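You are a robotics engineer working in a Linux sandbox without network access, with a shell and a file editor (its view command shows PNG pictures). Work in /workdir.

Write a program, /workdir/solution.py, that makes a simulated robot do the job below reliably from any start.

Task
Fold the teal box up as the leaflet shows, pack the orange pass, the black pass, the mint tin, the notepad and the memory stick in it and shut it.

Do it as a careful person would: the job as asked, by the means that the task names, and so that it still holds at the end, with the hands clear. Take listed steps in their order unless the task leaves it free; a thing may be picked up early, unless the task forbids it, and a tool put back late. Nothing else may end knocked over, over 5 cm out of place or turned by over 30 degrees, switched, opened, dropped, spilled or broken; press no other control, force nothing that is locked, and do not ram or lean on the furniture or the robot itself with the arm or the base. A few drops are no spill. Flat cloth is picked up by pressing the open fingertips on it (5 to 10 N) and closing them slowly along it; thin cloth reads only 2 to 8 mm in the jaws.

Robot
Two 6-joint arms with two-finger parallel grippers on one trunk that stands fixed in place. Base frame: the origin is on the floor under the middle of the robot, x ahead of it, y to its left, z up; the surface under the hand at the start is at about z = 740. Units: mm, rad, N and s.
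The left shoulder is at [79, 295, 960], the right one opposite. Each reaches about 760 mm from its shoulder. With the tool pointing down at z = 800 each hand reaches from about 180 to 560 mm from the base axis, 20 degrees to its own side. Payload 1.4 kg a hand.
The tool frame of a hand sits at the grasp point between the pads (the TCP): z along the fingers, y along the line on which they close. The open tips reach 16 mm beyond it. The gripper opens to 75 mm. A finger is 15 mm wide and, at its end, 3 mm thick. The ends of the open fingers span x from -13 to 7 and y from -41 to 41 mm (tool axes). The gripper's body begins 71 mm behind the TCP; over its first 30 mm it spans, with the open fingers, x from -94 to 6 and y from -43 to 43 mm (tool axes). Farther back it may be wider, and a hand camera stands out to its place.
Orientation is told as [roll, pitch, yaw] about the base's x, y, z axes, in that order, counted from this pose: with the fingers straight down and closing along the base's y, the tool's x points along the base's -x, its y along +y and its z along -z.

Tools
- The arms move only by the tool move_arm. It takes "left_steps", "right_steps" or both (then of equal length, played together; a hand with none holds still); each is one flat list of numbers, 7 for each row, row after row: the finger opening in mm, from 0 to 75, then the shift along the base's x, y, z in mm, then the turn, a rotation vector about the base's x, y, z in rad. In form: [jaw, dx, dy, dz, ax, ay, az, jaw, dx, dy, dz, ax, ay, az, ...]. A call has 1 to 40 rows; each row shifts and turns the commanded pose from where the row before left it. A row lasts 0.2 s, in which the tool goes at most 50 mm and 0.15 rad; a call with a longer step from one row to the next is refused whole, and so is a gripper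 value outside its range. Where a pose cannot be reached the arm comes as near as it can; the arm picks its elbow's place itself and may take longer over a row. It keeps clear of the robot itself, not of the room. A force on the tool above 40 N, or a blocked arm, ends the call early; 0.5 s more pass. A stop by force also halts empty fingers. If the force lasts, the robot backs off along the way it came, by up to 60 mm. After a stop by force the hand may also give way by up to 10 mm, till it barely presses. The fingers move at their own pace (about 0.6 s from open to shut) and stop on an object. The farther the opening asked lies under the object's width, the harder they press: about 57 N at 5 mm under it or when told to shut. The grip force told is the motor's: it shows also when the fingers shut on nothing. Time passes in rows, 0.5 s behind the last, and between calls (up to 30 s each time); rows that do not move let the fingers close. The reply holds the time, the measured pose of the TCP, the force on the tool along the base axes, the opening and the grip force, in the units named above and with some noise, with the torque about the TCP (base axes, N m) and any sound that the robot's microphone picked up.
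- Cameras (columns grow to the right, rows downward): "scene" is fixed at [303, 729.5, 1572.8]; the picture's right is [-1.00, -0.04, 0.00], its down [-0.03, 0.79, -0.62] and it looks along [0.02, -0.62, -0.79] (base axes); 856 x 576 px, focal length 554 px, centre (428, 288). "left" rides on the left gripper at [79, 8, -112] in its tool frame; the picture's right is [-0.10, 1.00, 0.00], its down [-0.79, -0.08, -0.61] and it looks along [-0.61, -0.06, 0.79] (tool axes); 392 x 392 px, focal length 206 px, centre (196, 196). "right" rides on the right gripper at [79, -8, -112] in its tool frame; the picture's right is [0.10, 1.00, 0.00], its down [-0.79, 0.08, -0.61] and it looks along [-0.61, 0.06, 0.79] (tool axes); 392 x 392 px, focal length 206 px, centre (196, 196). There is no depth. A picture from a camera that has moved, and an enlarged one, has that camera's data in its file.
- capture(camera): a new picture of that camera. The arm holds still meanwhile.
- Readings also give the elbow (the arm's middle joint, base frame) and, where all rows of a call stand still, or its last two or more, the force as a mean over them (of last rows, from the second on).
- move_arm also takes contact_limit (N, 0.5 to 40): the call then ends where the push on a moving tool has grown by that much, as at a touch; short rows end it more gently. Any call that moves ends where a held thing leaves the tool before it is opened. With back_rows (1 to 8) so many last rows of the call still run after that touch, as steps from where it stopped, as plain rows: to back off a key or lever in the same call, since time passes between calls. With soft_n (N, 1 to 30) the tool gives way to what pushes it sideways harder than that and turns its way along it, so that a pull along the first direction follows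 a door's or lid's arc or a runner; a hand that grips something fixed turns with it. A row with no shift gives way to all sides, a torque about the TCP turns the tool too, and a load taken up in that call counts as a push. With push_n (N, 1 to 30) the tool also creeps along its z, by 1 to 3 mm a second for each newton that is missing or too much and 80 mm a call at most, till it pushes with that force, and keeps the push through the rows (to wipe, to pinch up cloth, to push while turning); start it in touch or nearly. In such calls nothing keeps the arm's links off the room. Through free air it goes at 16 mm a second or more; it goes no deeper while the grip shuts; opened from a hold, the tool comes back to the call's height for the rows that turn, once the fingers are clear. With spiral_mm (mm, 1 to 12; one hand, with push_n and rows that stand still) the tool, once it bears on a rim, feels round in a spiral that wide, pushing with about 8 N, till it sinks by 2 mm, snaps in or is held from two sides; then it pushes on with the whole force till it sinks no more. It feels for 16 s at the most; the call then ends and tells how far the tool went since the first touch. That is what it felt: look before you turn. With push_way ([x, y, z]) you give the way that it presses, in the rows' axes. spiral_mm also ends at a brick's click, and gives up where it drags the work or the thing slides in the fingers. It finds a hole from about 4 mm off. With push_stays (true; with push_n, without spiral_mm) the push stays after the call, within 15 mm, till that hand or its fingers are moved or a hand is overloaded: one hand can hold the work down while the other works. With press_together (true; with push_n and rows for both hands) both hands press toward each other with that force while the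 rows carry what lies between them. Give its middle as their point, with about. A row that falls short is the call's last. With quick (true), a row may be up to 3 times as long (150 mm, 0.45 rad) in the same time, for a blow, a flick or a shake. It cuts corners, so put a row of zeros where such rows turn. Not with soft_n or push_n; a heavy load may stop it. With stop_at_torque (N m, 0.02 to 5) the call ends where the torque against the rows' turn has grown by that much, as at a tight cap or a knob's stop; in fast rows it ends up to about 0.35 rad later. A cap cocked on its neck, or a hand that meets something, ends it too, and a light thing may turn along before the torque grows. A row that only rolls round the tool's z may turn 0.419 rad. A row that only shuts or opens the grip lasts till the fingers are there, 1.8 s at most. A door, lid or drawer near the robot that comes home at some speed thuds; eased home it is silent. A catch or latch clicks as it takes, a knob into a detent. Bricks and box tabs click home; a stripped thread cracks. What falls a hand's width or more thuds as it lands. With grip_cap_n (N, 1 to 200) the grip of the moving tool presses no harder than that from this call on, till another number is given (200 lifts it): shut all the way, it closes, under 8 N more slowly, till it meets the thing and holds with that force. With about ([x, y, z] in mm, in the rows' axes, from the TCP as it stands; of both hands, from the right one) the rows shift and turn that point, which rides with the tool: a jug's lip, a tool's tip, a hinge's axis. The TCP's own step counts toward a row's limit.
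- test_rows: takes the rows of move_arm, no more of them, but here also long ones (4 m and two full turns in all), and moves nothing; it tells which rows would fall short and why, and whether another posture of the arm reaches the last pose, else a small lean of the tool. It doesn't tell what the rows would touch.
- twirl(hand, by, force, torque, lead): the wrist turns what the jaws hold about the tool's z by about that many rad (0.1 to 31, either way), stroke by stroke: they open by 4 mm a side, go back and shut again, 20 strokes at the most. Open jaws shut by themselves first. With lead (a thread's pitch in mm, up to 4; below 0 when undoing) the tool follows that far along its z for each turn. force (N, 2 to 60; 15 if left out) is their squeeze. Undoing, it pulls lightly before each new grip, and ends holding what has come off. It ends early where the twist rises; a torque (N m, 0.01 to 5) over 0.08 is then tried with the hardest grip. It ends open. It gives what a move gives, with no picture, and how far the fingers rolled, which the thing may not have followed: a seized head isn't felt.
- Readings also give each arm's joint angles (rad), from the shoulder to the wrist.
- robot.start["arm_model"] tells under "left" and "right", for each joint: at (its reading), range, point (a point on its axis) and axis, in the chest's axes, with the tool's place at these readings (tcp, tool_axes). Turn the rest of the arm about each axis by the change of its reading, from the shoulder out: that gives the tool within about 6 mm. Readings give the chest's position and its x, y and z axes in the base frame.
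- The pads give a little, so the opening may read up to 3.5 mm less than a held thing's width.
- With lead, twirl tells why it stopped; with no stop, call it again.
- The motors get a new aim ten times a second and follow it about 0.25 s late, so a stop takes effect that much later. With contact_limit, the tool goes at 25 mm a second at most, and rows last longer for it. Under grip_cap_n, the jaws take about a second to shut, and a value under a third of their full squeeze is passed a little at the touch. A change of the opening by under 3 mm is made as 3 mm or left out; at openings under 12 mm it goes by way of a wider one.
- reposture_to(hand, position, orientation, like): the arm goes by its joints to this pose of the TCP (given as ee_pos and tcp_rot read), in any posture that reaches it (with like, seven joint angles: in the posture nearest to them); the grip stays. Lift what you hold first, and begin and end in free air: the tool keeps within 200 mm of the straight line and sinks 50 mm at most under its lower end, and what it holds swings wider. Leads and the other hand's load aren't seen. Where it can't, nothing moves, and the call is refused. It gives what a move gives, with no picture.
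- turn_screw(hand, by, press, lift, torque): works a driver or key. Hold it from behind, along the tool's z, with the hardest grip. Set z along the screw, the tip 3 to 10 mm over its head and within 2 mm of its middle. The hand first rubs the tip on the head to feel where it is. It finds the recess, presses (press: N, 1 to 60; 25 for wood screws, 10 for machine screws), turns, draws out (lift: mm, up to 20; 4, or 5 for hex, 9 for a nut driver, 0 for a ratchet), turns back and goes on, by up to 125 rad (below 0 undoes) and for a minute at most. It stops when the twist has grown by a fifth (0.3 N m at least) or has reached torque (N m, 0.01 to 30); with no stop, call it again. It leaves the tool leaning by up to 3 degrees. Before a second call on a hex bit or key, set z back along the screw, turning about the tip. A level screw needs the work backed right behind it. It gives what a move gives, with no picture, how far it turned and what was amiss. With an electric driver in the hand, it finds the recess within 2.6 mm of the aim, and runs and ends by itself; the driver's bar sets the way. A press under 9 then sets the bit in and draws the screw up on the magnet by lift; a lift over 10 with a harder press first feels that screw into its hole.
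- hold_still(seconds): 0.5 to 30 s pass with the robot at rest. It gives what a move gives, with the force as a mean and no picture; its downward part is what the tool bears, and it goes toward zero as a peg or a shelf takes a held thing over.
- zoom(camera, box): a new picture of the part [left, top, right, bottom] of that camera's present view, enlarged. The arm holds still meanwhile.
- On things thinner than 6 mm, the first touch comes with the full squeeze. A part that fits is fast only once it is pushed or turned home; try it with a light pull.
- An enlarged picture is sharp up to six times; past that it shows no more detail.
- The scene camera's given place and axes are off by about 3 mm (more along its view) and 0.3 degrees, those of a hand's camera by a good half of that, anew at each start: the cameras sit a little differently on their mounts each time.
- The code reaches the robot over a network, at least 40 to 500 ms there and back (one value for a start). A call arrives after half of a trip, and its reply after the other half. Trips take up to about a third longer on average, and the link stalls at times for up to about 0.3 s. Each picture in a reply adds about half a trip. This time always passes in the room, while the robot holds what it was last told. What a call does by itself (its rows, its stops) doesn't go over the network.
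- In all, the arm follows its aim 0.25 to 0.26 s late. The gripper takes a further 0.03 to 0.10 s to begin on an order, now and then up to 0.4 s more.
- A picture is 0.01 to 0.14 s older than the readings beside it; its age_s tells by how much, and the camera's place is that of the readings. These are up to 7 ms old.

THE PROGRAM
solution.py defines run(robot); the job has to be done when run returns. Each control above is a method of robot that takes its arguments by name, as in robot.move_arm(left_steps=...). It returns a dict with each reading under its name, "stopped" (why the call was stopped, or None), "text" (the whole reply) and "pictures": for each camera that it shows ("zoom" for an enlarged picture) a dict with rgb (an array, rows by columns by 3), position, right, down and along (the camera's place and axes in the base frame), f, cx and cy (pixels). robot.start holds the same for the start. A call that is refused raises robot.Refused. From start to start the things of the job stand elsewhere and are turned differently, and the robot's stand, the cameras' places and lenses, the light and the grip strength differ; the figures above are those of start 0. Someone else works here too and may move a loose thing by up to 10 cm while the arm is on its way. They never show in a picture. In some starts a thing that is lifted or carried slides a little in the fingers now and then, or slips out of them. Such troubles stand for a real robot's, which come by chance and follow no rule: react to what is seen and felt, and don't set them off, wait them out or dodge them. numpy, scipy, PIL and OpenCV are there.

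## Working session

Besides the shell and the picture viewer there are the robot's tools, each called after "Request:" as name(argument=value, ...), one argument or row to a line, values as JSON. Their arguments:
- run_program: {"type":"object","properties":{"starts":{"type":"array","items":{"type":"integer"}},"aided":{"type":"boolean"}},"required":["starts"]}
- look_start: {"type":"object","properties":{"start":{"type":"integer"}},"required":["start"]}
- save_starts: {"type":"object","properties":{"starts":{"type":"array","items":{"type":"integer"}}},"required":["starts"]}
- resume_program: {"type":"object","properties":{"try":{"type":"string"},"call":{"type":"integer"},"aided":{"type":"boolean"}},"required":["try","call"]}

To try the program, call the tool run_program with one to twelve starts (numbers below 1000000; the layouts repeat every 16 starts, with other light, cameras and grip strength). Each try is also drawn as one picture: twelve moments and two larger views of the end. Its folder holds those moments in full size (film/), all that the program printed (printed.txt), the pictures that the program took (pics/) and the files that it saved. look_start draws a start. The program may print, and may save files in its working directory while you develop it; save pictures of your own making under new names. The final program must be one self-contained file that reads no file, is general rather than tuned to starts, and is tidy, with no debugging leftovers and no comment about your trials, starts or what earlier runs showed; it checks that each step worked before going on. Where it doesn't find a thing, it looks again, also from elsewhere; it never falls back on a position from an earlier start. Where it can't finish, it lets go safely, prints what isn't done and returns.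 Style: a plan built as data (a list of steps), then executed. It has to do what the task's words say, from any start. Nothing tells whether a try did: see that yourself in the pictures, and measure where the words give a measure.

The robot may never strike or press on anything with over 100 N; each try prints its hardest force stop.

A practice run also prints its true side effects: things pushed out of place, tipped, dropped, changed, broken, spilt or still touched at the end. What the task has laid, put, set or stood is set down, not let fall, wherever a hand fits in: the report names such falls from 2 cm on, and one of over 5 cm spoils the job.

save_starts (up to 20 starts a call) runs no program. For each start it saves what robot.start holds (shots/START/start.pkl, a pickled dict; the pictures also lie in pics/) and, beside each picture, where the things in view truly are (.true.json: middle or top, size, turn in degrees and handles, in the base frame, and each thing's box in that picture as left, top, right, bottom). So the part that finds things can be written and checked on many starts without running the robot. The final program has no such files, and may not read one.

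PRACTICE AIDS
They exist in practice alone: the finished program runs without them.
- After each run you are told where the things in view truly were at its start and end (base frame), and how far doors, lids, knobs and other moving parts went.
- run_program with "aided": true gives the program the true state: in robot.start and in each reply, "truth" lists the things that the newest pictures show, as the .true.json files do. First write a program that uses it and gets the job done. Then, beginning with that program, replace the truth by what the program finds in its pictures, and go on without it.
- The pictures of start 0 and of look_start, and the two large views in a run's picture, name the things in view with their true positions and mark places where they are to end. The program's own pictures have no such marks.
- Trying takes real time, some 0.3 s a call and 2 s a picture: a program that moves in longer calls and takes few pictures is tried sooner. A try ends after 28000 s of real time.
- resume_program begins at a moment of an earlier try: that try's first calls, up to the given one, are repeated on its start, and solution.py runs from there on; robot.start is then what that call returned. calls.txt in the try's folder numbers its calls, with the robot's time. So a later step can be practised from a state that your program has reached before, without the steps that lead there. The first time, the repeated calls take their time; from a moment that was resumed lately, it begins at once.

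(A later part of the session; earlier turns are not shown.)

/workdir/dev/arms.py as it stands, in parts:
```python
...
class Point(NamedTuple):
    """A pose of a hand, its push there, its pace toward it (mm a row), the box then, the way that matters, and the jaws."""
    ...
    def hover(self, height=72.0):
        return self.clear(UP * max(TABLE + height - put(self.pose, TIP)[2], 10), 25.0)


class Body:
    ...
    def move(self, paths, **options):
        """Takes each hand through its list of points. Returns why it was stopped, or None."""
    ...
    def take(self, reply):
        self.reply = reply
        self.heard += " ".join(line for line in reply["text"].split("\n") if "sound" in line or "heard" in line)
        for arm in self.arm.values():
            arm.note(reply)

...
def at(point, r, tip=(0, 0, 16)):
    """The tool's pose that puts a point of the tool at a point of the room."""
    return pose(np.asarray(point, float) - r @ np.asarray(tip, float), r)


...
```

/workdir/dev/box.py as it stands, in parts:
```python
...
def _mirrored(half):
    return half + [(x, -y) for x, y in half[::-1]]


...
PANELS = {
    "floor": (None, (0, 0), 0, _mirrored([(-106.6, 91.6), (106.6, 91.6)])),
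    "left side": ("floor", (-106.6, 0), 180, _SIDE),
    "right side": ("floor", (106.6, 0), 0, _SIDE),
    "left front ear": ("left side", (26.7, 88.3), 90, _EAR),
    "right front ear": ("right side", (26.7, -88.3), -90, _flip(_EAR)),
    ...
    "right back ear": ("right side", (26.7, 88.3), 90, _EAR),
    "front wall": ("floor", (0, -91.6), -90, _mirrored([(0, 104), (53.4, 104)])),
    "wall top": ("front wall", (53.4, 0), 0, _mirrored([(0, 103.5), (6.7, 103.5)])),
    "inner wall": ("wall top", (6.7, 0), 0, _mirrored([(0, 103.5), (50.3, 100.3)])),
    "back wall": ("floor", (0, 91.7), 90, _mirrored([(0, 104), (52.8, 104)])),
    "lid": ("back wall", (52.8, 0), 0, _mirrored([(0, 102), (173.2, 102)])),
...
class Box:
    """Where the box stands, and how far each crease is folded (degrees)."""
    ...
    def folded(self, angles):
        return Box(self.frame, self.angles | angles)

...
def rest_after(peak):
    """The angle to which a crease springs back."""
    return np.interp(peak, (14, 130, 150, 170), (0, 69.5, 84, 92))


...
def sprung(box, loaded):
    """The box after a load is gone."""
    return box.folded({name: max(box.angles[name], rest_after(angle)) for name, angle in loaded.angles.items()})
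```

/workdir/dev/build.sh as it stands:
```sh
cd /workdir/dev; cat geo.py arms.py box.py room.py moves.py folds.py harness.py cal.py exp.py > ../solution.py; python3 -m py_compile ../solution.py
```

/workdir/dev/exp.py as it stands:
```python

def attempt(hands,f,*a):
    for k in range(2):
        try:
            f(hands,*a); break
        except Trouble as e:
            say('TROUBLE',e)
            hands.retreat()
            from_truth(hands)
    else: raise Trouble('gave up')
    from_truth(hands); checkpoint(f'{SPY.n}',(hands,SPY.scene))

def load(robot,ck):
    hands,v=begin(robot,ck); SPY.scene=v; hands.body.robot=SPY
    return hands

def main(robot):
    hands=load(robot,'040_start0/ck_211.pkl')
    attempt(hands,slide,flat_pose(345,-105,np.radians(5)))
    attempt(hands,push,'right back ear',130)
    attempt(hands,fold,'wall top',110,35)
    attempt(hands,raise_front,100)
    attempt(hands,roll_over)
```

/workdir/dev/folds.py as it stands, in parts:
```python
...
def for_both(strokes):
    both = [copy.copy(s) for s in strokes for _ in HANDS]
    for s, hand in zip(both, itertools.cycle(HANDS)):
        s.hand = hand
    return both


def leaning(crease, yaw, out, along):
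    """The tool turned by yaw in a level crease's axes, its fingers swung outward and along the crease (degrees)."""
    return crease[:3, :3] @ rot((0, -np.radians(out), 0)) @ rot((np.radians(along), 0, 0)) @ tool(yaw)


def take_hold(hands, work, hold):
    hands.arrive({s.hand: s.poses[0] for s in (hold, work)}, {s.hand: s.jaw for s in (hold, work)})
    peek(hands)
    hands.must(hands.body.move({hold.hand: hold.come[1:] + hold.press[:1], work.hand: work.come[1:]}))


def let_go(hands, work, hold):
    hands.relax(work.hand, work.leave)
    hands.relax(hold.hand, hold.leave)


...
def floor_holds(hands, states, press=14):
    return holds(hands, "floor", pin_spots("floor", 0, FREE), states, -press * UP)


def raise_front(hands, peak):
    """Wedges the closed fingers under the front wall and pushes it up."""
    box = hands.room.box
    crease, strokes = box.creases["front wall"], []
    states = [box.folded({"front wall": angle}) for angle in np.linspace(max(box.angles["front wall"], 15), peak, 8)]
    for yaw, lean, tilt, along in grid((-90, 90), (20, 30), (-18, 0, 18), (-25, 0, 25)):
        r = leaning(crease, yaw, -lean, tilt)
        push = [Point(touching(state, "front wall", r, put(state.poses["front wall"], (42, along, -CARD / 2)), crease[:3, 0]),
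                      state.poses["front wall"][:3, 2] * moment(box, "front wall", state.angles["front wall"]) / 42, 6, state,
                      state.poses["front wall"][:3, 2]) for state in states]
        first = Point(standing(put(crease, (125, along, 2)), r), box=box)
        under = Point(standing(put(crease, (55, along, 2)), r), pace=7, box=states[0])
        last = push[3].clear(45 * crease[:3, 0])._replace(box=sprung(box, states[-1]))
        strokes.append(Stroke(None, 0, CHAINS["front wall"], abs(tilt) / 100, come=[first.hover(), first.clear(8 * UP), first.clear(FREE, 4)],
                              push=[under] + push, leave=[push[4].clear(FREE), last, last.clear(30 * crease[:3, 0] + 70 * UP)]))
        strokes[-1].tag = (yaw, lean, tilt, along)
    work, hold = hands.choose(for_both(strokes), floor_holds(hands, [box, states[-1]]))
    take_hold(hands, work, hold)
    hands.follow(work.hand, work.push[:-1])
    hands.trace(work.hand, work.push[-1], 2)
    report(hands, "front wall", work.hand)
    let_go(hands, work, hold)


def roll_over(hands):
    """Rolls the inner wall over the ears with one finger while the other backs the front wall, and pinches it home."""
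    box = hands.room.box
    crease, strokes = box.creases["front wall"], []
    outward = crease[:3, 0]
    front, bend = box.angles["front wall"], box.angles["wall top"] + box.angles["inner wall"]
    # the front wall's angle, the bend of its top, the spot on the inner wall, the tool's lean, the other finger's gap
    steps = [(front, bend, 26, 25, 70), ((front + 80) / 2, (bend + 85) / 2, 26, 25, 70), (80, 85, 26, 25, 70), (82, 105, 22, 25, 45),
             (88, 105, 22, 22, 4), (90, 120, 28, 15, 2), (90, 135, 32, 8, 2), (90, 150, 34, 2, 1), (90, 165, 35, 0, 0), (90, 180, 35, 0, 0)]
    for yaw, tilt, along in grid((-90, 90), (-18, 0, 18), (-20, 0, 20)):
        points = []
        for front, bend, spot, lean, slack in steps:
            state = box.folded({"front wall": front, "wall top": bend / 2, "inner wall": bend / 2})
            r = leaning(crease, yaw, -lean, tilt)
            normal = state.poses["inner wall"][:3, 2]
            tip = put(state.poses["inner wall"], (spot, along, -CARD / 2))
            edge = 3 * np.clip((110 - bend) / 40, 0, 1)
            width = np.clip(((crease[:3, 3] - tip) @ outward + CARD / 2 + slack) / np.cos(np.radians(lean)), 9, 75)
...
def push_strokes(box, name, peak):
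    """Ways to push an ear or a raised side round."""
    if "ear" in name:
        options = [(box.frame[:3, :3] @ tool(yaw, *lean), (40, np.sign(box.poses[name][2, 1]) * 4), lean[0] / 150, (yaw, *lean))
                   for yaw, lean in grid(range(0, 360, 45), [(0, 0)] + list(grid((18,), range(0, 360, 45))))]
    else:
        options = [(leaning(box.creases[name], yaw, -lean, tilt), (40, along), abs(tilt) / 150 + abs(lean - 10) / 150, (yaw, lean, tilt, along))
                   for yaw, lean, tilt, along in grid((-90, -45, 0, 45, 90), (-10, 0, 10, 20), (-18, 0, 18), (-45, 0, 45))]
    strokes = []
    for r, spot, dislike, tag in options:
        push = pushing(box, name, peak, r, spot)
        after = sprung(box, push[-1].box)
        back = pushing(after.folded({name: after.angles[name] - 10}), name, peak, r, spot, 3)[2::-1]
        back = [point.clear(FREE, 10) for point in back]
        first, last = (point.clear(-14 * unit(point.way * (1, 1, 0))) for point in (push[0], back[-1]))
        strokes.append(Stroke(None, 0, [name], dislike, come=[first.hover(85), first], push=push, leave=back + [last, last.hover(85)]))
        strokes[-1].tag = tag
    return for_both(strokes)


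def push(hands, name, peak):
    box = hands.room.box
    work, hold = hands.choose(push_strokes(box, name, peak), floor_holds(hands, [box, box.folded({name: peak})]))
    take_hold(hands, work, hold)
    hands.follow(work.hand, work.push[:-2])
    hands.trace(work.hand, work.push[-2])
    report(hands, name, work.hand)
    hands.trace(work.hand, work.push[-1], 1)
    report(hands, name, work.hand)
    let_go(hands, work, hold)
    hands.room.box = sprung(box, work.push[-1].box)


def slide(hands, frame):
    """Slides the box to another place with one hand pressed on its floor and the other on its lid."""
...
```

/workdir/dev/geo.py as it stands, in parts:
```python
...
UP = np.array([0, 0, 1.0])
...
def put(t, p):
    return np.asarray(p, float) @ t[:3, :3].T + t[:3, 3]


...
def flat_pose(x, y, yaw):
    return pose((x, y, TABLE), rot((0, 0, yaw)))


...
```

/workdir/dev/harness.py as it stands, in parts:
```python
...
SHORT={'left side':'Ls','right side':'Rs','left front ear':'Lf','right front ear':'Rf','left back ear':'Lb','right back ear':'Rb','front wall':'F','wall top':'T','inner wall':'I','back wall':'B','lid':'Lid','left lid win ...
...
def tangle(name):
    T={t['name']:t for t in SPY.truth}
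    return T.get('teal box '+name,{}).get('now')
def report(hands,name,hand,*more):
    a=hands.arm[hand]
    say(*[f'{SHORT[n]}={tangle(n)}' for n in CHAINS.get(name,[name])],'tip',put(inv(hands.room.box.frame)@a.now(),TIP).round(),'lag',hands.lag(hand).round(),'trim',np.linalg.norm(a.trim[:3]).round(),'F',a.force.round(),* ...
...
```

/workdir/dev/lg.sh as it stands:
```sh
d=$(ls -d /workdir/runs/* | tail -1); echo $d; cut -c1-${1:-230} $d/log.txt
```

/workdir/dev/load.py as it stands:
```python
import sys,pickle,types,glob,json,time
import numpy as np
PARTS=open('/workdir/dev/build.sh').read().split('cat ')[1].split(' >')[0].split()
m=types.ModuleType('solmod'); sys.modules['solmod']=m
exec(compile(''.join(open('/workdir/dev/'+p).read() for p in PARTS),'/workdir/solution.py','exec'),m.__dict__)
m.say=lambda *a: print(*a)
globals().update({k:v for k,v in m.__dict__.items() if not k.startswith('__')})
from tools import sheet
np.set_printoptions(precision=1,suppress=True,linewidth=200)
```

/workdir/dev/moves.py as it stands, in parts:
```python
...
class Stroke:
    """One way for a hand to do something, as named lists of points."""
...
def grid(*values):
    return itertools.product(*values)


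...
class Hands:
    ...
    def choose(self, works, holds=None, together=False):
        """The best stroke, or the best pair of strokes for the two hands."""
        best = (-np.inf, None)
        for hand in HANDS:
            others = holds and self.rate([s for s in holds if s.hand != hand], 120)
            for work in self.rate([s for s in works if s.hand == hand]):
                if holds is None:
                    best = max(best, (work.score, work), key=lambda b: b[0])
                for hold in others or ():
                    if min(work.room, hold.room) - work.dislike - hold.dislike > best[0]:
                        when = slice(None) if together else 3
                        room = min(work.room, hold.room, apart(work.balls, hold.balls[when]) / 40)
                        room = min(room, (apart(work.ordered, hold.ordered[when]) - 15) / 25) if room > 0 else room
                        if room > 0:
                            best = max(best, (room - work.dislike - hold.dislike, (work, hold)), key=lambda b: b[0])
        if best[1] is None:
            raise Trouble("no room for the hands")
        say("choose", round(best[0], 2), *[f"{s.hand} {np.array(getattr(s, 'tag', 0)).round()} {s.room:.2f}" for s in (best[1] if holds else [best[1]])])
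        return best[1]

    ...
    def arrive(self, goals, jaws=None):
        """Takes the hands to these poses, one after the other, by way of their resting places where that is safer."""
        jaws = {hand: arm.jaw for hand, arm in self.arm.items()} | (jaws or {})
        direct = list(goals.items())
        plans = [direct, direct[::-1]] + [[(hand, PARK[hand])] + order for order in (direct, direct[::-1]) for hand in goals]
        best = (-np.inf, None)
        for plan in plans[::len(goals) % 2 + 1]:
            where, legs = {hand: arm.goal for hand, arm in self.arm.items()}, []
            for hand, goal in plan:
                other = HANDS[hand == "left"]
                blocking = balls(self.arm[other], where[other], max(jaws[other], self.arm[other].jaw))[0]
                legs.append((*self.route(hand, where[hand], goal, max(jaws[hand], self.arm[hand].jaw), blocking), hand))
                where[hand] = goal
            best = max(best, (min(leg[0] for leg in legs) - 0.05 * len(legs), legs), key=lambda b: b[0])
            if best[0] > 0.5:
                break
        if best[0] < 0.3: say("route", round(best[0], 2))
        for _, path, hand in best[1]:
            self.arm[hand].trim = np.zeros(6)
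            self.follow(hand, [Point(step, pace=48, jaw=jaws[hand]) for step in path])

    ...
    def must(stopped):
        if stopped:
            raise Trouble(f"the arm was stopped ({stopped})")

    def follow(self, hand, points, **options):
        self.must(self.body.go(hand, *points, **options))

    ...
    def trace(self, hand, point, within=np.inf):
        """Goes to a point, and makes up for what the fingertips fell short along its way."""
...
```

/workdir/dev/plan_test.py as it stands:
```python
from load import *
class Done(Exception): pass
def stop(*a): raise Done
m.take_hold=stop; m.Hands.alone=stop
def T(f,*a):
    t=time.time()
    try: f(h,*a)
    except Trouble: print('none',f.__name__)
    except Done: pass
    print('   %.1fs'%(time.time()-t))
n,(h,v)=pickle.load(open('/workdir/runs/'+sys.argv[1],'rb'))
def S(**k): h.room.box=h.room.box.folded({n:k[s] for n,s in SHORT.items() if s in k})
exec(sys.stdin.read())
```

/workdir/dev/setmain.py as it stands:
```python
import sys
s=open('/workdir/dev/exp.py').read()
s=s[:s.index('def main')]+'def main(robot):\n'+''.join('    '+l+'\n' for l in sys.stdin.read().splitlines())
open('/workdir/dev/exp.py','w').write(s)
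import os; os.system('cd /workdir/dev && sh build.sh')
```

```bash
cd /workdir && sh dev/lg.sh 150 | grep -v CHECKP
```

```text
/workdir/runs/041_start0
[211] choose 1.0 right [-30 -40 -90   0   0] 1.00 left [ 60 -30 -90   0   0] 1.00
[219] TRUTH box [345.0, -110.0, 742.0] y-2 t0 Ls80 Lf71 Rf72 F0 B-0 Lid0 Lw87 Rw85 Fl87
[219] choose 0.8 left [  0  18 315] 1.00 right [-26. -62. -90.  18. -70.] 1.00
[226] Rb=122.7 tip [80. 75. 44.] lag [-3. -2. -2.] trim 0.0 F [-4.  6. -1.]
[227] Rb=132.6 tip [82. 71. 44.] lag [-4. -2. -2.] trim 0.0 F [-4.  4.  0.]
[232] TRUTH box [345.0, -110.0, 742.0] y-2 t0 Ls80 Lf71 Rf72 Rb67 F0 T0 I0 B-0 Rw85
[232] choose 0.25 right [ 90  12 -15] 0.67
[236] grip 0.2 0.0 w 63.4 G 3.0 a -2.0 in [  1. -13.   4.] F [-1. -8. 25.] 346.0, -114.  y-2
[237] pry 17.4 19.4 w 58.0 G 7.6 a 31.0 in [  4. -13.   6.] F [-2. -6. 20.] 346.0, -115.  y-2
[238] rest 5.5
[239] grip 2.0 3.5 w 62.6 G 6.5 a -2.0 in [  0. -14.   4.] F [-2. -4. 27.] 346.0, -119.  y-2
[240] rock 3.4 5.1 w 59.4 G 13.6 a -1.0 in [  2. -14.   4.] F [ 2. -7. 20.] 346.0, -120.  y-2
[241] rock 4.6 6.3 w 59.0 G 10.7 a -1.0 in [  2. -14.   4.] F [ 0. -7. 22.] 346.0, -120.  y-2
[242] rock 6.1 8.0 w 58.3 G 14.0 a -1.0 in [  2. -14.   4.] F [ 1. -7. 22.] 346.0, -120.  y-2
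[243] rock 8.7 10.7 w 56.5 G 12.8 a -1.0 in [  2. -14.   4.] F [ 2. -6. 20.] 346.0, -119.  y-2
[244] pry 17.9 36.3 w 50.8 G 7.5 a 32.0 in [  8. -15.   6.] F [-4. -9. 19.] 346.0, -119.  y-2
[245] rest 15.4
[246] grip 3.0 12.4 w 60.8 G 8.1 a -2.0 in [ -1. -13.   4.] F [-2. -5. 25.] 346.0, -123.  y-2
[247] rock 9.6 22.5 w 51.1 G 3.2 a -2.0 in [  2. -12.   4.] F [ 1. -6. 20.] 346.0, -123.  y-2
[248] shut 10.7 28.7 w 48.2 G 15.3 a 4.0 in [  0. -12.   4.] F [-2. -9. 25.] 346.0, -120.  y-2
[249] pry 15.2 58.4 w 41.0 G 0.1 a 31.0 in [  5. -12.   6.] F [-2. -8. 17.] 346.0, -120.  y-2
[250] rest 29.799999999999997
[251] grip 4.1 25.7 w 60.1 G 1.5 a -2.0 in [ -6. -12.   3.] F [-2. -8. 23.] 346.0, -125.  y-2
[252] rock 8.8 35.4 w 51.1 G 0.1 a -2.0 in [ -5. -12.   4.] F [ 2. -6. 22.] 346.0, -124.  y-2
[253] shut 18.2 67.8 w 18.0 G 5.0 a -1.0 in [ -5. -12.   4.] F [ 3. -4. 22.] 346.0, -124.  y-2
[254] pry 64.4 57.8 w 13.0 G 5.5 a 31.0 in [ -3. -12.   6.] F [ 1. -5. 17.] 346.0, -124.  y-2
[255] rest 63.400000000000006
[259] TRUTH box [346.0, -124.0, 742.0] y-2 t0 Ls80 Rs81 Lf71 Rf72 Lb72 Rb66 F-0 T29 I34
[259] choose 0.77 right [90 30  0 25] 0.80 left [-26.  62.  45.   0.   0.] 1.00
[266] F=86.6 T=43.2 I=41.9 tip [ 31. -77.  62.] lag [ -6. -11. -18.] trim 0.0 F [-0. -4.  5.]
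[271] TRUTH box [348.0, -118.0, 742.0] y0 t0 Ls78 Rs78 Rf72 Lb72 Rb66 F35 T30 I34 B0
[271] choose 0.7 right [ 90   0 -20] 1.00 left [-26.  62.   0.  34. -25.] 0.90
[277] F=34.7 T=29.5 I=34.3 tip [ -19. -152.   58.] lag [-1. -0. -2.] trim 0.0 F [ 1. -2. -1.] w 30.2 [78.3, None, 71.2, 71.9] 
[278] F=54.6 T=34.4 I=37.8 tip [ -19. -138.   61.] lag [-1.  2. -2.] trim 0.0 F [ 1. -2.  1.] w 65.2 [75.8, None, 77.8, 76.9] 
[279] F=76.8 T=42.7 I=46.5 tip [ -19. -108.   51.] lag [-1. -0. -0.] trim 0.0 F [ 5. -3.  2.] w 74.9 [75.9, None, 93.3, 97.2] 
[280] F=79.3 T=42.6 I=46.5 tip [ -20. -105.   50.] lag [-0. -1. -8.] trim 0.0 F [ 0. -2.  8.] w 74.9 [76.2, None, 97.0, 101.1] 
[281] F=89.9 T=41.6 I=47.3 tip [-20. -83.  52.] lag [-0.  1. -3.] trim 0.0 F [-0.  0.  3.] w 51.1 [79.6, None, 113.0, 117.8] 
[282] F=93.3 T=41.8 I=47.9 tip [-20. -74.  53.] lag [ -0.  -4. -12.] trim 0.0 F [ 1. -2. 10.] w 37.1 [81.8, None, 118.3, 123.7] 
[283] F=93.2 T=40.1 I=50.6 tip [-20. -73.  55.] lag [ -0.  -5. -21.] trim 0.0 F [-2. -4. 16.] w 34.6 [81.9, None, 118.0, 123.4] 
[284] F=93.4 T=37.9 I=53.5 tip [-19. -73.  57.] lag [ -1.  -8. -29.] trim 0.0 F [-2. -4. 19.] w 32.0 [82.1, None, 118.1, 123.6] 
[285] F=93.3 T=37.9 I=54.2 tip [-19. -73.  56.] lag [ -1. -11. -34.] trim 0.0 F [-1. -3. 20.] w 32.0 [82.4, None, 118.1, 123.6] 
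[286] F=93.1 T=37.9 I=54.6 tip [-18. -75.  56.] lag [ -2. -13. -36.] trim 0.0 F [ 1. -0. 23.] w 32.0 [82.5, None, 118.0, 123.6] 
[287] F=92.5 T=37.9 I=57.1 tip [-18. -76.  55.] lag [ -2. -12. -36.] trim 0.0 F [-2. -0. 22.] w 31.0 [83.7, None, 117.5, 123.4] 
[292] TRUTH box [348.0, -119.0, 742.0] y0 t0 Ls84 Lf83 Rf81 Lb72 Rb66 F52 T30 I34 B-0
```

```bash
cd /workdir/dev
python - <<'E'
s=open('folds.py').read()
s=s.replace("def push(hands, name, peak):","def push(hands, name, peak, seconds=0):")
s=s.replace("""    hands.trace(work.hand, work.push[-1], 1)
    report(hands, name, work.hand)
    let_go(hands, work, hold)
    hands.room.box = sprung(box, work.push[-1].box)""","""    hands.trace(work.hand, work.push[-1], 1)
    report(hands, name, work.hand)
    if seconds:
        hands.body.take(hands.body.robot.hold_still(seconds=seconds))
        report(hands, name, work.hand)
    let_go(hands, work, hold)
    hands.room.box = sprung(box, work.push[-1].box)""")
s=s.replace("grid((-90, -45, 0, 45, 90), (-10, 0, 10, 20), (-18, 0, 18), (-45, 0, 45))","grid((-90, -60, 60, 90), (-10, 0, 10, 20), (-18, 0, 18), (-45, 0, 45))")
open('folds.py','w').write(s)
E
python setmain.py <<'E'
hands=load(robot,'035_start0/ck_132.pkl')
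attempt(hands,push,'left side',134,0)
attempt(hands,push,'left side',134,30)
attempt(hands,push,'left side',134,30)
attempt(hands,push,'left side',150,30)
E
```

```text
(no output)
```

Request:
resume_program(
  try="runs/035_start0",
  call=132,
  aided=true,
)

```text
start 0: the program ran to its end; ended at 596 s after 57 calls; force stops 0; side effects: none; picture: runs/042_start0/film.png
truly, at the start (base frame, mm): teal box middle [365.0, -128.0, 741.0], turned -2.0 degrees; orange pass middle [271.0, -389.0, 748.0], turned -129.0 degrees; teal box inside top [365.0, -126.0, 743.0], turned -2.0 degrees; black pass middle [449.0, -418.0, 748.0], turned 164.0 degrees; mint tin middle [298.0, 353.0, 749.0], turned -4.0 degrees; notepad middle [403.0, 476.0, 749.0], turned -64.0 degrees; memory stick middle [384.0, 349.0, 749.0], turned 103.0 degrees; teal box lid flap middle [379.0, 212.0, 741.0], turned to 0.0 degrees (shut 90.0, open 0.0); teal box lid middle [374.0, 104.0, 741.0], turned to 0.0 degrees (shut 90.0, open 0.0); teal box right lid wing middle [497.0, 102.0, 741.0], turned to 0.0 degrees (shut 90.0, open 0.0); teal box left lid wing middle [252.0, 112.0, 741.0], turned to 0.0 degrees (shut 90.0, open 0.0); teal box left side middle [232.0, -122.0, 741.0], turned to 0.0 degrees (shut 90.0, open 0.0); teal box left back ear middle [237.0, -5.0, 741.0], turned to 0.0 degrees (shut 90.0, open 0.0); teal box back wall middle [370.0, -9.0, 741.0], turned to -0.0 degrees (shut 90.0, open 0.0); teal box left front ear middle [227.0, -239.0, 741.0], turned to -0.0 degrees (shut 90.0, open 0.0); teal box right back ear middle [502.0, -16.0, 741.0], turned to 0.0 degrees (shut 90.0, open 0.0)
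truly, at the end (base frame, mm): teal box middle [392.0, -113.0, 742.0], turned -5.0 degrees; orange pass middle [271.0, -389.0, 748.0], turned -129.0 degrees; teal box inside top [392.0, -111.0, 743.0], turned -5.0 degrees; black pass middle [449.0, -418.0, 748.0], turned 164.0 degrees; mint tin middle [298.0, 353.0, 749.0], turned -4.0 degrees; notepad middle [403.0, 476.0, 749.0], turned -64.0 degrees; memory stick middle [384.0, 349.0, 749.0], turned 103.0 degrees; teal box right back ear middle [517.0, -5.0, 766.0], turned to 0.0 degrees (shut 90.0, open 0.0); teal box left side middle [288.0, -104.0, 768.0], turned to 94.9 degrees (shut 90.0, open 0.0); teal box left front ear middle [260.0, -213.0, 770.0], turned to -40.2 degrees (shut 90.0, open 0.0); teal box right side middle [507.0, -122.0, 767.0], turned to 70.2 degrees (shut 90.0, open 0.0); teal box back wall middle [402.0, 5.0, 742.0], turned to -0.0 degrees (shut 90.0, open 0.0); teal box left back ear middle [279.0, 8.0, 770.0], turned to -40.2 degrees (shut 90.0, open 0.0); teal box right lid wing middle [515.0, 112.0, 762.0], turned to 84.8 degrees (shut 90.0, open 0.0); teal box front wall middle [382.0, -231.0, 741.0], turned to -0.0 degrees (shut 90.0, open 0.0); teal box lid middle [411.0, 118.0, 741.0], turned to -0.0 degrees (shut 90.0, open 0.0)
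truly, parts that move: teal box lid flap turns from 90 (shut) to 0 (open) degrees: 0 at the start, 0 to 86.8 on the way, 86.8 at the end; teal box lid turns from 90 (shut) to 0 (open) degrees: 0 at the start, 0 to 0 on the way, -0 at the end; teal box right lid wing turns from 90 (shut) to 0 (open) degrees: 0 at the start, 0 to 84.8 on the way, 84.8 at the end; teal box left lid wing turns from 90 (shut) to 0 (open) degrees: 0 at the start, 0 to 87 on the way, 87 at the end; teal box left side turns from 90 (shut) to 0 (open) degrees: 0 at the start, 0 to 158.5 on the way, 94.9 at the end; teal box left back ear turns from 90 (shut) to 0 (open) degrees: 0 at the start, -70.8 to 0 on the way, -40.2 at the end; teal box back wall turns from 90 (shut) to 0 (open) degrees: -0 at the start, -0 to -0 on the way, -0 at the end; teal box left front ear turns from 90 (shut) to 0 (open) degrees: -0 at the start, -70.9 to -0 on the way, -40.2 at the end
```

```bash
cd /workdir && sh dev/lg.sh 150 | grep -v CHECKP
```

```text
/workdir/runs/042_start0
[132] choose 0.21 right [-90 -10 -18  45] 0.55 left [ 26.  62.  45.  18. -25.] 1.00
[132] route 0.22
[139] Ls=127.8 tip [-83. -45.  38.] lag [-3.  1.  1.] trim 2.0 F [-5.  1.  2.]
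[140] Ls=132.7 tip [-80. -45.  36.] lag [-1.  1. -1.] trim 2.0 F [-8. -1.  3.]
[145] TRUTH box [389.0, -111.0, 742.0] y-6 t0 Ls73 Rs70 Lf0 Lb0 Rb0 F0 T0 B0 Lid-0 Rw85
[145] choose 0.21 right [-90 -10 -18  45] 0.58 left [ 26.  62.  45.  18. -25.] 1.00
[152] Ls=127.5 tip [-83. -46.  38.] lag [-3.  1.  1.] trim 2.0 F [-7. -1.  2.]
[153] Ls=134.4 tip [-79. -45.  35.] lag [-2.  1. -0.] trim 2.0 F [-8. -0.  4.]
[154] Ls=134.4 tip [-79. -45.  35.] lag [-2.  1. -0.] trim 2.0 F [-5. -0.  2.]
[159] TRUTH box [389.0, -111.0, 742.0] y-6 t0 Ls80 Rs70 Lf-0 Lb-0 Rb0 F0 T0 B-0 Lid0 Rw85
[159] choose 0.54 right [-90 -10 -18  45] 0.91 left [ 77.  62.   0.  34. -25.] 1.00
[166] Ls=127.0 tip [-83. -45.  38.] lag [-3.  1.  1.] trim 2.0 F [-5. -1.  1.]
[167] Ls=133.0 tip [-79. -45.  35.] lag [-2.  1. -0.] trim 2.0 F [-4. -1.  1.]
[168] Ls=133.0 tip [-79. -46.  35.] lag [-2.  1. -0.] trim 2.0 F [-4. -1.  2.]
[173] TRUTH box [390.0, -112.0, 742.0] y-5 t0 Ls80 Rs70 Lf-0 Lb-0 Rb0 F0 B-0 Lid-0 Rw85
[173] choose 0.53 right [-90 -10 -18  45] 1.00 left [ 77.  62.   0.  34. -25.] 1.00
[180] Ls=139.4 tip [-77. -46.  32.] lag [-0.  1. -1.] trim 0.0 F [-8.  0.  7.]
[183] Ls=150.9 tip [-72. -46.  25.] lag [-1.  1.  1.] trim 4.0 F [-9. -2. 13.]
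[184] Ls=158.5 tip [-68. -47.  21.] lag [-5.  2.  6.] trim 4.0 F [-6.  1.  9.]
[189] TRUTH box [392.0, -113.0, 742.0] y-5 t0 Ls95 Rs70 Lf-40 Lb-40 Rb0 F-0 B-0 Lid-0 Rw85
```

```bash
cd /workdir/dev
python plan_test.py 042_start0/ck_189.pkl <<'E'
T(push,'right side',155); S(Rs=94,Rf=-40,Rb=-40)
for n in ('left front ear','left back ear','right front ear'): T(push,n,136); S(**{SHORT[n]:80})
for p in ((340,-110,0),(335,-90,8)):
    h.room.box=Box(flat_pose(p[0],p[1],np.radians(p[2])),h.room.box.angles); print(p,end=' '); T(push,'right back ear',130)
E
python - <<'E'
s=open('/workdir/dev/folds.py').read()
a=s.index("    steps = [(front, bend, 26, 25, 70)"); b=s.index("    for yaw, tilt, along in grid((-90, 90), (-18, 0, 18), (-20, 0, 20)):")
s=s[:a]+'''    steps = [(front, bend, 22, 25, 70), ((front + 80) / 2, (bend + 80) / 2, 22, 25, 70), (80, 80, 22, 25, 70), (80, 100, 22, 25, 45),
             (87, 100, 22, 22, 4), (89, 118, 28, 15, 2), (90, 135, 32, 8, 2), (90, 150, 34, 2, 1), (90, 165, 35, 0, 0), (90, 180, 35, 0, 0)]
'''+s[b:]
s=s.replace("""    hands.follow(work.hand, work.push[:-1])
    hands.trace(work.hand, work.push[-1], 2)
""","""    hands.follow(work.hand, work.push[:-1])
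    hands.trace(work.hand, work.push[-1], 2)
    hands.body.take(hands.body.robot.hold_still(seconds=8))
""")
s=s.replace("""    hands.arrive({s.hand: s.poses[0] for s in (hold, work)}, {s.hand: s.jaw for s in (hold, work)})
""","""    hands.arrive({s.hand: s.poses[0] for s in (hold, work)}, {s.hand: s.jaw for s in (hold, work)})
""")
s=s.replace("self.follow(hand, [Point(step, pace=48, jaw=jaws[hand]) for step in path])","X")
open('/workdir/dev/folds.py','w').write(s)
s=open('/workdir/dev/moves.py').read()
s=s.replace("self.follow(hand, [Point(step, pace=48, jaw=jaws[hand]) for step in path])","self.follow(hand, [Point(step, pace=48, jaw=jaws[hand]) for step in path], grip_cap_n=200)")
open('/workdir/dev/moves.py','w').write(s)
E
python setmain.py <<'E'
hands=load(robot,'042_start0/ck_189.pkl')
attempt(hands,push,'right side',155,12)
for n in ('left front ear','left back ear'): attempt(hands,push,n,136,10)
attempt(hands,slide,flat_pose(330,-95,np.radians(10)))
for n in ('right front ear','right back ear'): attempt(hands,push,n,136,10)
attempt(hands,slide,flat_pose(370,-100,np.radians(0)))
attempt(hands,fold,'wall top',110,25)
attempt(hands,raise_front,100)
attempt(hands,roll_over)
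E
```

```text
choose 0.67 right [-60 -10  18 -45] 1.00 left [-77.  62.  90.  18. -70.] 1.00
   4.7s
choose 0.8 right [315  18 135] 1.00 left [-77.  62.  45.  18. -70.] 1.00
   4.3s
choose 0.7 left [  0  18 225] 0.99 right [ 26. -62. -45.  18.  25.] 1.00
   4.9s
choose 0.85 right [ 0 18 45] 1.00 left [-26.  62.  90.   0.   0.] 1.00
   4.6s
(340, -110, 0) choose 0.71 left [ 45  18 315] 0.91 right [-26. -62.   0.  18.  70.] 1.00
   6.4s
(335, -90, 8) choose 0.83 left [  0  18 270] 1.00 right [-26. -21. -90.  18. -70.] 1.00
   6.6s
```

Request:
resume_program(
  try="runs/042_start0",
  call=189,
  aided=true,
)

```text
start 0: the program ran to its end; ended at 962 s after 158 calls; force stops 0; side effects: none; picture: runs/043_start0/film.png
truly, at the start (base frame, mm): teal box middle [365.0, -128.0, 741.0], turned -2.0 degrees; orange pass middle [271.0, -389.0, 748.0], turned -129.0 degrees; teal box inside top [365.0, -126.0, 743.0], turned -2.0 degrees; black pass middle [449.0, -418.0, 748.0], turned 164.0 degrees; mint tin middle [298.0, 353.0, 749.0], turned -4.0 degrees; notepad middle [403.0, 476.0, 749.0], turned -64.0 degrees; memory stick middle [384.0, 349.0, 749.0], turned 103.0 degrees; teal box lid flap middle [379.0, 212.0, 741.0], turned to 0.0 degrees (shut 90.0, open 0.0); teal box lid middle [374.0, 104.0, 741.0], turned to 0.0 degrees (shut 90.0, open 0.0); teal box right lid wing middle [497.0, 102.0, 741.0], turned to 0.0 degrees (shut 90.0, open 0.0); teal box left lid wing middle [252.0, 112.0, 741.0], turned to 0.0 degrees (shut 90.0, open 0.0); teal box left side middle [232.0, -122.0, 741.0], turned to 0.0 degrees (shut 90.0, open 0.0); teal box left back ear middle [237.0, -5.0, 741.0], turned to 0.0 degrees (shut 90.0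, open 0.0); teal box back wall middle [370.0, -9.0, 741.0], turned to -0.0 degrees (shut 90.0, open 0.0); teal box left front ear middle [227.0, -239.0, 741.0], turned to -0.0 degrees (shut 90.0, open 0.0); teal box right back ear middle [502.0, -16.0, 741.0], turned to 0.0 degrees (shut 90.0, open 0.0)
truly, at the end (base frame, mm): teal box middle [360.0, -58.0, 742.0], turned 9.0 degrees; teal box inside top [360.0, -56.0, 743.0], turned 9.0 degrees; black pass middle [449.0, -418.0, 748.0], turned 164.0 degrees; mint tin middle [298.0, 353.0, 749.0], turned -4.0 degrees; notepad middle [403.0, 476.0, 749.0], turned -64.0 degrees; memory stick middle [384.0, 349.0, 749.0], turned 103.0 degrees; teal box back wall middle [343.0, 59.0, 742.0], turned to -0.0 degrees (shut 90.0, open 0.0); teal box left back ear middle [237.0, 42.0, 768.0], turned to -1.0 degrees (shut 90.0, open 0.0); teal box left side middle [255.0, -74.0, 768.0], turned to 91.0 degrees (shut 90.0, open 0.0); teal box inner wall middle [385.0, -223.0, 765.0], turned to 39.5 degrees (shut 90.0, open 0.0); teal box front wall middle [378.0, -175.0, 742.0], turned to 0.5 degrees (shut 90.0, open 0.0); teal box left front ear middle [273.0, -190.0, 768.0], turned to -0.3 degrees (shut 90.0, open 0.0); teal box wall top middle [383.0, -204.0, 743.0], turned to 13.7 degrees (shut 90.0, open 0.0); teal box right back ear middle [447.0, 74.0, 768.0], turned to 2.5 degrees (shut 90.0, open 0.0); teal box right side middle [466.0, -42.0, 768.0], turned to 89.2 degrees (shut 90.0, open 0.0); teal box right front ear middle [485.0, -158.0, 768.0], turned to -1.9 degrees (shut 90.0, open 0.0)
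truly, parts that move: teal box lid flap turns from 90 (shut) to 0 (open) degrees: 0 at the start, 0 to 86.8 on the way, 86.5 at the end; teal box lid turns from 90 (shut) to 0 (open) degrees: 0 at the start, -0.1 to 2.3 on the way, 0 at the end; teal box right lid wing turns from 90 (shut) to 0 (open) degrees: 0 at the start, 0 to 84.8 on the way, 84.7 at the end; teal box left lid wing turns from 90 (shut) to 0 (open) degrees: 0 at the start, 0 to 87 on the way, 86.9 at the end; teal box left side turns from 90 (shut) to 0 (open) degrees: 0 at the start, 0 to 158.5 on the way, 91 at the end; teal box left back ear turns from 90 (shut) to 0 (open) degrees: 0 at the start, -70.8 to 10.9 on the way, -1 at the end; teal box back wall turns from 90 (shut) to 0 (open) degrees: -0 at the start, -4.6 to 2.3 on the way, -0 at the end; teal box left front ear turns from 90 (shut) to 0 (open) degrees: -0 at the start, -70.9 to -0 on the way, -0.3 at the end
```

```bash
cd /workdir && sh dev/lg.sh 150 | grep -v "CHECKP\|rock\|grip\|choose"
```

```text
/workdir/runs/043_start0
[197] Rs=143.8 tip [ 76. -45.  27.] lag [-2. -0.  1.] trim 0.0 F [ 4. -3. 15.]
[202] Rs=151.9 tip [ 75. -43.  22.] lag [-4. -2.  0.] trim 9.0 F [ 5. -4. 21.]
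[203] Rs=151.8 tip [ 75. -43.  22.] lag [-4. -2.  0.] trim 9.0 F [ 6. -4. 21.]
[208] TRUTH box [390.0, -114.0, 742.0] y-6 t0 Ls95 Rs91 Lf-40 Rf-22 Lb-40 Rb-26 F0 B-0 Lw87
[215] Lf=-0.9 tip [-82. -74.  36.] lag [14.  2. -5.] trim 5.0 F [ 1. -2.  1.]
[216] Lf=-0.9 tip [-82. -73.  36.] lag [12.  7. -5.] trim 5.0 F [ 5. -1. -0.]
[217] Lf=-0.9 tip [-82. -74.  36.] lag [12.  7. -5.] trim 5.0 F [ 2. -2.  0.]
[222] TRUTH box [390.0, -114.0, 742.0] y-6 t0 Ls95 Rs91 Lf-0 Lb-40 Rb-26 F-0 T1 I1 B0
[229] Lb=10.9 tip [-93. 126.  40.] lag [ 20. -58.  -9.] trim 8.0 F [-0. 13.  7.]
[231] Lb=10.7 tip [-98.  85.  45.] lag [ 26. -23. -14.] trim 16.0 F [1. 5. 6.]
[232] Lb=9.2 tip [-98.  85.  45.] lag [ 25. -23. -14.] trim 16.0 F [1. 6. 5.]
[237] TRUTH box [397.0, -123.0, 742.0] y-11 t0 Ls95 Lf-0 Lb-1 F1 T1 I1 B-0 Lid-0 Lw87
[245] TRUTH box [331.0, -96.0, 742.0] y0 t0 Ls95 Lf-0 F0 T1 B-0 Lid0 Lw87 Rw85 Fl87
[252] Rf=-1.9 tip [ 66. -73.  35.] lag [-4. -7. -3.] trim 5.0 F [-2. -1. -0.]
[253] Rf=-1.9 tip [ 66. -72.  34.] lag [-4. -3. -2.] trim 5.0 F [ 3. -0. -3.]
[254] Rf=-1.9 tip [ 66. -72.  33.] lag [-3. -3. -1.] trim 5.0 F [ 3.  0. -1.]
[259] TRUTH box [331.0, -96.0, 742.0] y0 t0 Ls95 Rs91 Rf-2 Lb-1 Rb-26 F0 T1 I1 B0
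[266] Rb=18.1 tip [97. 99. 40.] lag [-29. -27.  -6.] trim 3.0 F [0. 8. 2.]
[267] Rb=18.0 tip [100.  92.  41.] lag [-30. -24.  -7.] trim 3.0 F [-4. 11.  3.]
[268] Rb=17.2 tip [100.  90.  41.] lag [-30. -23.  -7.] trim 3.0 F [0. 6. 1.]
[273] TRUTH box [327.0, -92.0, 742.0] y2 t0 Ls95 Rs91 Lf-0 Rb2 F1 T1 I1 B0 Rw85
[281] TRUTH box [367.0, -97.0, 742.0] y2 t0 Ls95 Lf-0 Rb2 F0 T0 B-0 Lid0 Rw85 Fl86
[286] pry 15.1 22.9 w 56.9 G 7.4 a 31.0 in [  5. -21.   5.] F [-0. -6. 18.] 368.0, -101.  y2 
[287] rest 6.3
[293] shut 15.4 26.9 w 47.2 G 15.7 a 3.0 in [ -0. -20.   3.] F [-0. -8. 24.] 368.0, -103.  y2 
[294] pry 18.1 60.1 w 40.3 G 0.1 a 30.0 in [  2. -19.   5.] F [-1. -6. 21.] 368.0, -103.  y2 
[295] rest 32.3
[299] TRUTH box [368.0, -103.0, 742.0] y2 t0 Ls95 Rs91 Lf-0 Rf-2 Lb-1 F-0 T5 I27 B0
[309] F=2.2 T=19.3 I=56.3 tip [  5. -92.  25.] lag [-6.  4. 19.] trim 15.0 F [ 2. -8. -2.]
[314] TRUTH box [361.0, -62.0, 742.0] y9 t0 Ls91 Rs89 Lf-0 Lb-1 Rb2 F0 T8 I30 B0
[319] STOP stopped in row 11 (right hand): the held thing left the tool; the commanded pose is now the measured one []
[319] TROUBLE the arm was stopped (stopped in row 11 (right hand): the held thing left the tool; the commanded pose is now the measured one)
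[321] STOP stopped in row 4 (right hand): the held thing left the tool; the commanded pose is now the measured one []
[322] anchor left [-0.1 -0.1  0.1] 
[323] anchor right [0. 0. 0.] 
[326] TRUTH box [362.0, -62.0, 742.0] y9 t0 Ls91 Rs89 Lf-0 Rf-2 Lb-1 Rb2 F0 T7 I27 B-0
[332] F=-0.0 T=2.1 I=19.9 tip [ -21. -192.   15.] lag [-2. 15. -3.] trim 0.0 F [ 2. -7.  5.] w 9.4 [91.0, 89.2, -0.3, -1.9] 
[333] F=2.2 T=14.7 I=46.5 tip [ -22. -155.   53.] lag [1. 4. 3.] trim 0.0 F [ 0. -1. -3.] w 32.8 [91.0, 89.2, -0.3, -1.9] 
[334] F=2.2 T=16.3 I=53.1 tip [ -20. -127.   49.] lag [-2. 13.  3.] trim 0.0 F [-2. -4.  0.] w 74.9 [91.0, 89.2, -0.3, -1.9] 
[335] F=2.2 T=14.7 I=49.1 tip [ -22. -124.   31.] lag [-1. 17. 14.] trim 0.0 F [ 5. -4. -1.] w 72.0 [91.0, 89.2, -0.3, -1.9] 
[336] F=2.2 T=20.3 I=56.6 tip [ -21. -126.   31.] lag [-6. 42. 21.] trim 0.0 F [ 3. -8. -4.] w 52.6 [91.0, 89.2, -0.3, -1.9] 
[337] F=2.2 T=26.8 I=63.1 tip [ -21. -127.   26.] lag [-7. 48. 17.] trim 0.0 F [-4. -9.  0.] w 39.6 [91.0, 89.2, -0.3, -1.9] 
[338] F=2.2 T=28.9 I=65.0 tip [ -22. -127.   22.] lag [-6. 49. 11.] trim 0.0 F [  1. -12.  -1.] w 34.2 [91.0, 89.2, -0.3, -1.9] 
[339] F=2.2 T=31.6 I=67.6 tip [ -23. -129.   20.] lag [-5. 48.  8.] trim 0.0 F [ -0. -12.  -1.] w 28.1 [91.0, 89.2, -0.3, -1.9] 
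[340] F=2.2 T=34.5 I=71.1 tip [ -22. -130.   19.] lag [-5. 46.  3.] trim 0.0 F [ 5. -8. -1.] w 19.4 [91.0, 89.2, -0.3, -1.9] 
[341] F=2.0 T=33.4 I=75.4 tip [ -22. -133.   19.] lag [-5. 44.  1.] trim 0.0 F [ 0. -7. -1.] w 10.4 [91.0, 89.2, -0.3, -1.9] 
[342] F=1.5 T=32.3 I=74.0 tip [ -23. -134.   19.] lag [-4. 46.  1.] trim 0.0 F [ 2. -7.  2.] w 5.8 [91.0, 89.2, -0.3, -1.9] 
[347] TRUTH box [360.0, -58.0, 742.0] y9 t0 Ls91 Rs89 Lf-0 Rf-2 Lb-1 Rb2 F0 T14 I40 B-0
```

```bash
cd /workdir/dev
python - <<'E'
s=open('box.py').read()
s=s.replace("_mirrored([(0, 104), (53.4, 104)])","_mirrored([(0, 108), (53.4, 108)])").replace("_mirrored([(0, 104), (52.8, 104)])","_mirrored([(0, 108), (52.8, 108)])")
open('box.py','w').write(s)
s=open('folds.py').read()
s=s.replace('''def raise_front(''','''def wall_holds(box, name):
    """Ways to hold a side wall between the jaws."""
    strokes = []
    for yaw, tilt, along in grid((-90, 90), (-32, -16, 0, 16, 32), (-70, -50, 50, 70)):
        r = leaning(box.creases[name], yaw, box.angles[name] - 90, tilt)
        grip = Point(at(put(box.poses[name], (26, along, 0)), r), box=box, pace=10)
        strokes.append(Stroke(None, 26, [name], abs(tilt) / 400, come=[grip.hover(80), grip, grip], leave=[grip._replace(jaw=26)] * 4 + [grip.hover(80)],
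                              press=[grip._replace(jaw=1)] * 6 + [grip._replace(jaw=1, push=-6 * UP)]))
        strokes[-1].tag = (yaw, tilt, along)
    return for_both(strokes)


def raise_front(''')
s=s.replace("""    hands.must(hands.body.move({hold.hand: hold.come[1:] + hold.press[:1], work.hand: work.come[1:]}))
""","""    hands.follow(hold.hand, hold.come[1:] + (hold.press if hold.jaw else hold.press[:1]), grip_cap_n=20 if hold.jaw else 200)
    hands.follow(work.hand, work.come[1:])
""")
s=s.replace("""    work, hold = hands.choose(push_strokes(box, name, peak), floor_holds(hands, [box, box.folded({name: peak})]))
""","""    if "ear" in name:
        held = box.folded({PANELS[name][0]: 85})
        work, hold = hands.choose(push_strokes(held, name, peak), wall_holds(held, PANELS[name][0]))
    else:
        work, hold = hands.choose(push_strokes(box, name, peak), floor_holds(hands, [box, box.folded({name: peak})]))
""")
s=s.replace("    hands.room.box = sprung(box, work.push[-1].box)","    hands.room.box = box.folded({name: rest_after(peak)})")
s=s.replace("""    hands.trace(work.hand, work.push[-2])
    report(hands, name, work.hand)
""","""    hands.trace(work.hand, work.push[-2])
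""").replace("""        report(hands, name, work.hand)
    let_go""","""        report(hands, name, work.hand, tangle(PANELS[name][0]), hands.arm[hold.hand].width)
    let_go""")
open('folds.py','w').write(s)
s=open('moves.py').read()
s=s.replace("when = slice(None) if together else 3","when = slice(None) if together else 3")
open('moves.py','w').write(s)
E
python plan_test.py 043_start0/ck_208.pkl <<'E'
for p in ((390,-114,-6),(340,-110,0)):
  h.room.box=Box(flat_pose(p[0],p[1],np.radians(p[2])),h.room.box.angles); S(Lf=-40,Lb=-40,Rf=-30,Rb=-30); print(p)
  for n in ('left front ear','left back ear','right front ear','right back ear'): T(push,n,142); S(**{SHORT[n]:84})
E
```

```text
(390, -114, -6)
choose 0.05 right [315  18 135] 0.21 left [ 90  16 -70] 0.72
   1.3s
choose -0.05 left [ 45  18 270] 0.11 right [-90 -16  70] 0.54
   1.4s
none push
   0.9s
none push
   0.6s
(340, -110, 0)
none push
   0.9s
none push
   1.2s
choose 0.43 right [315  18  90] 1.00 left [-90 -32  50] 1.00
   1.1s
choose 0.31 left [ 45  18 270] 0.47 right [ 90  16 -70] 0.54
   1.0s
```

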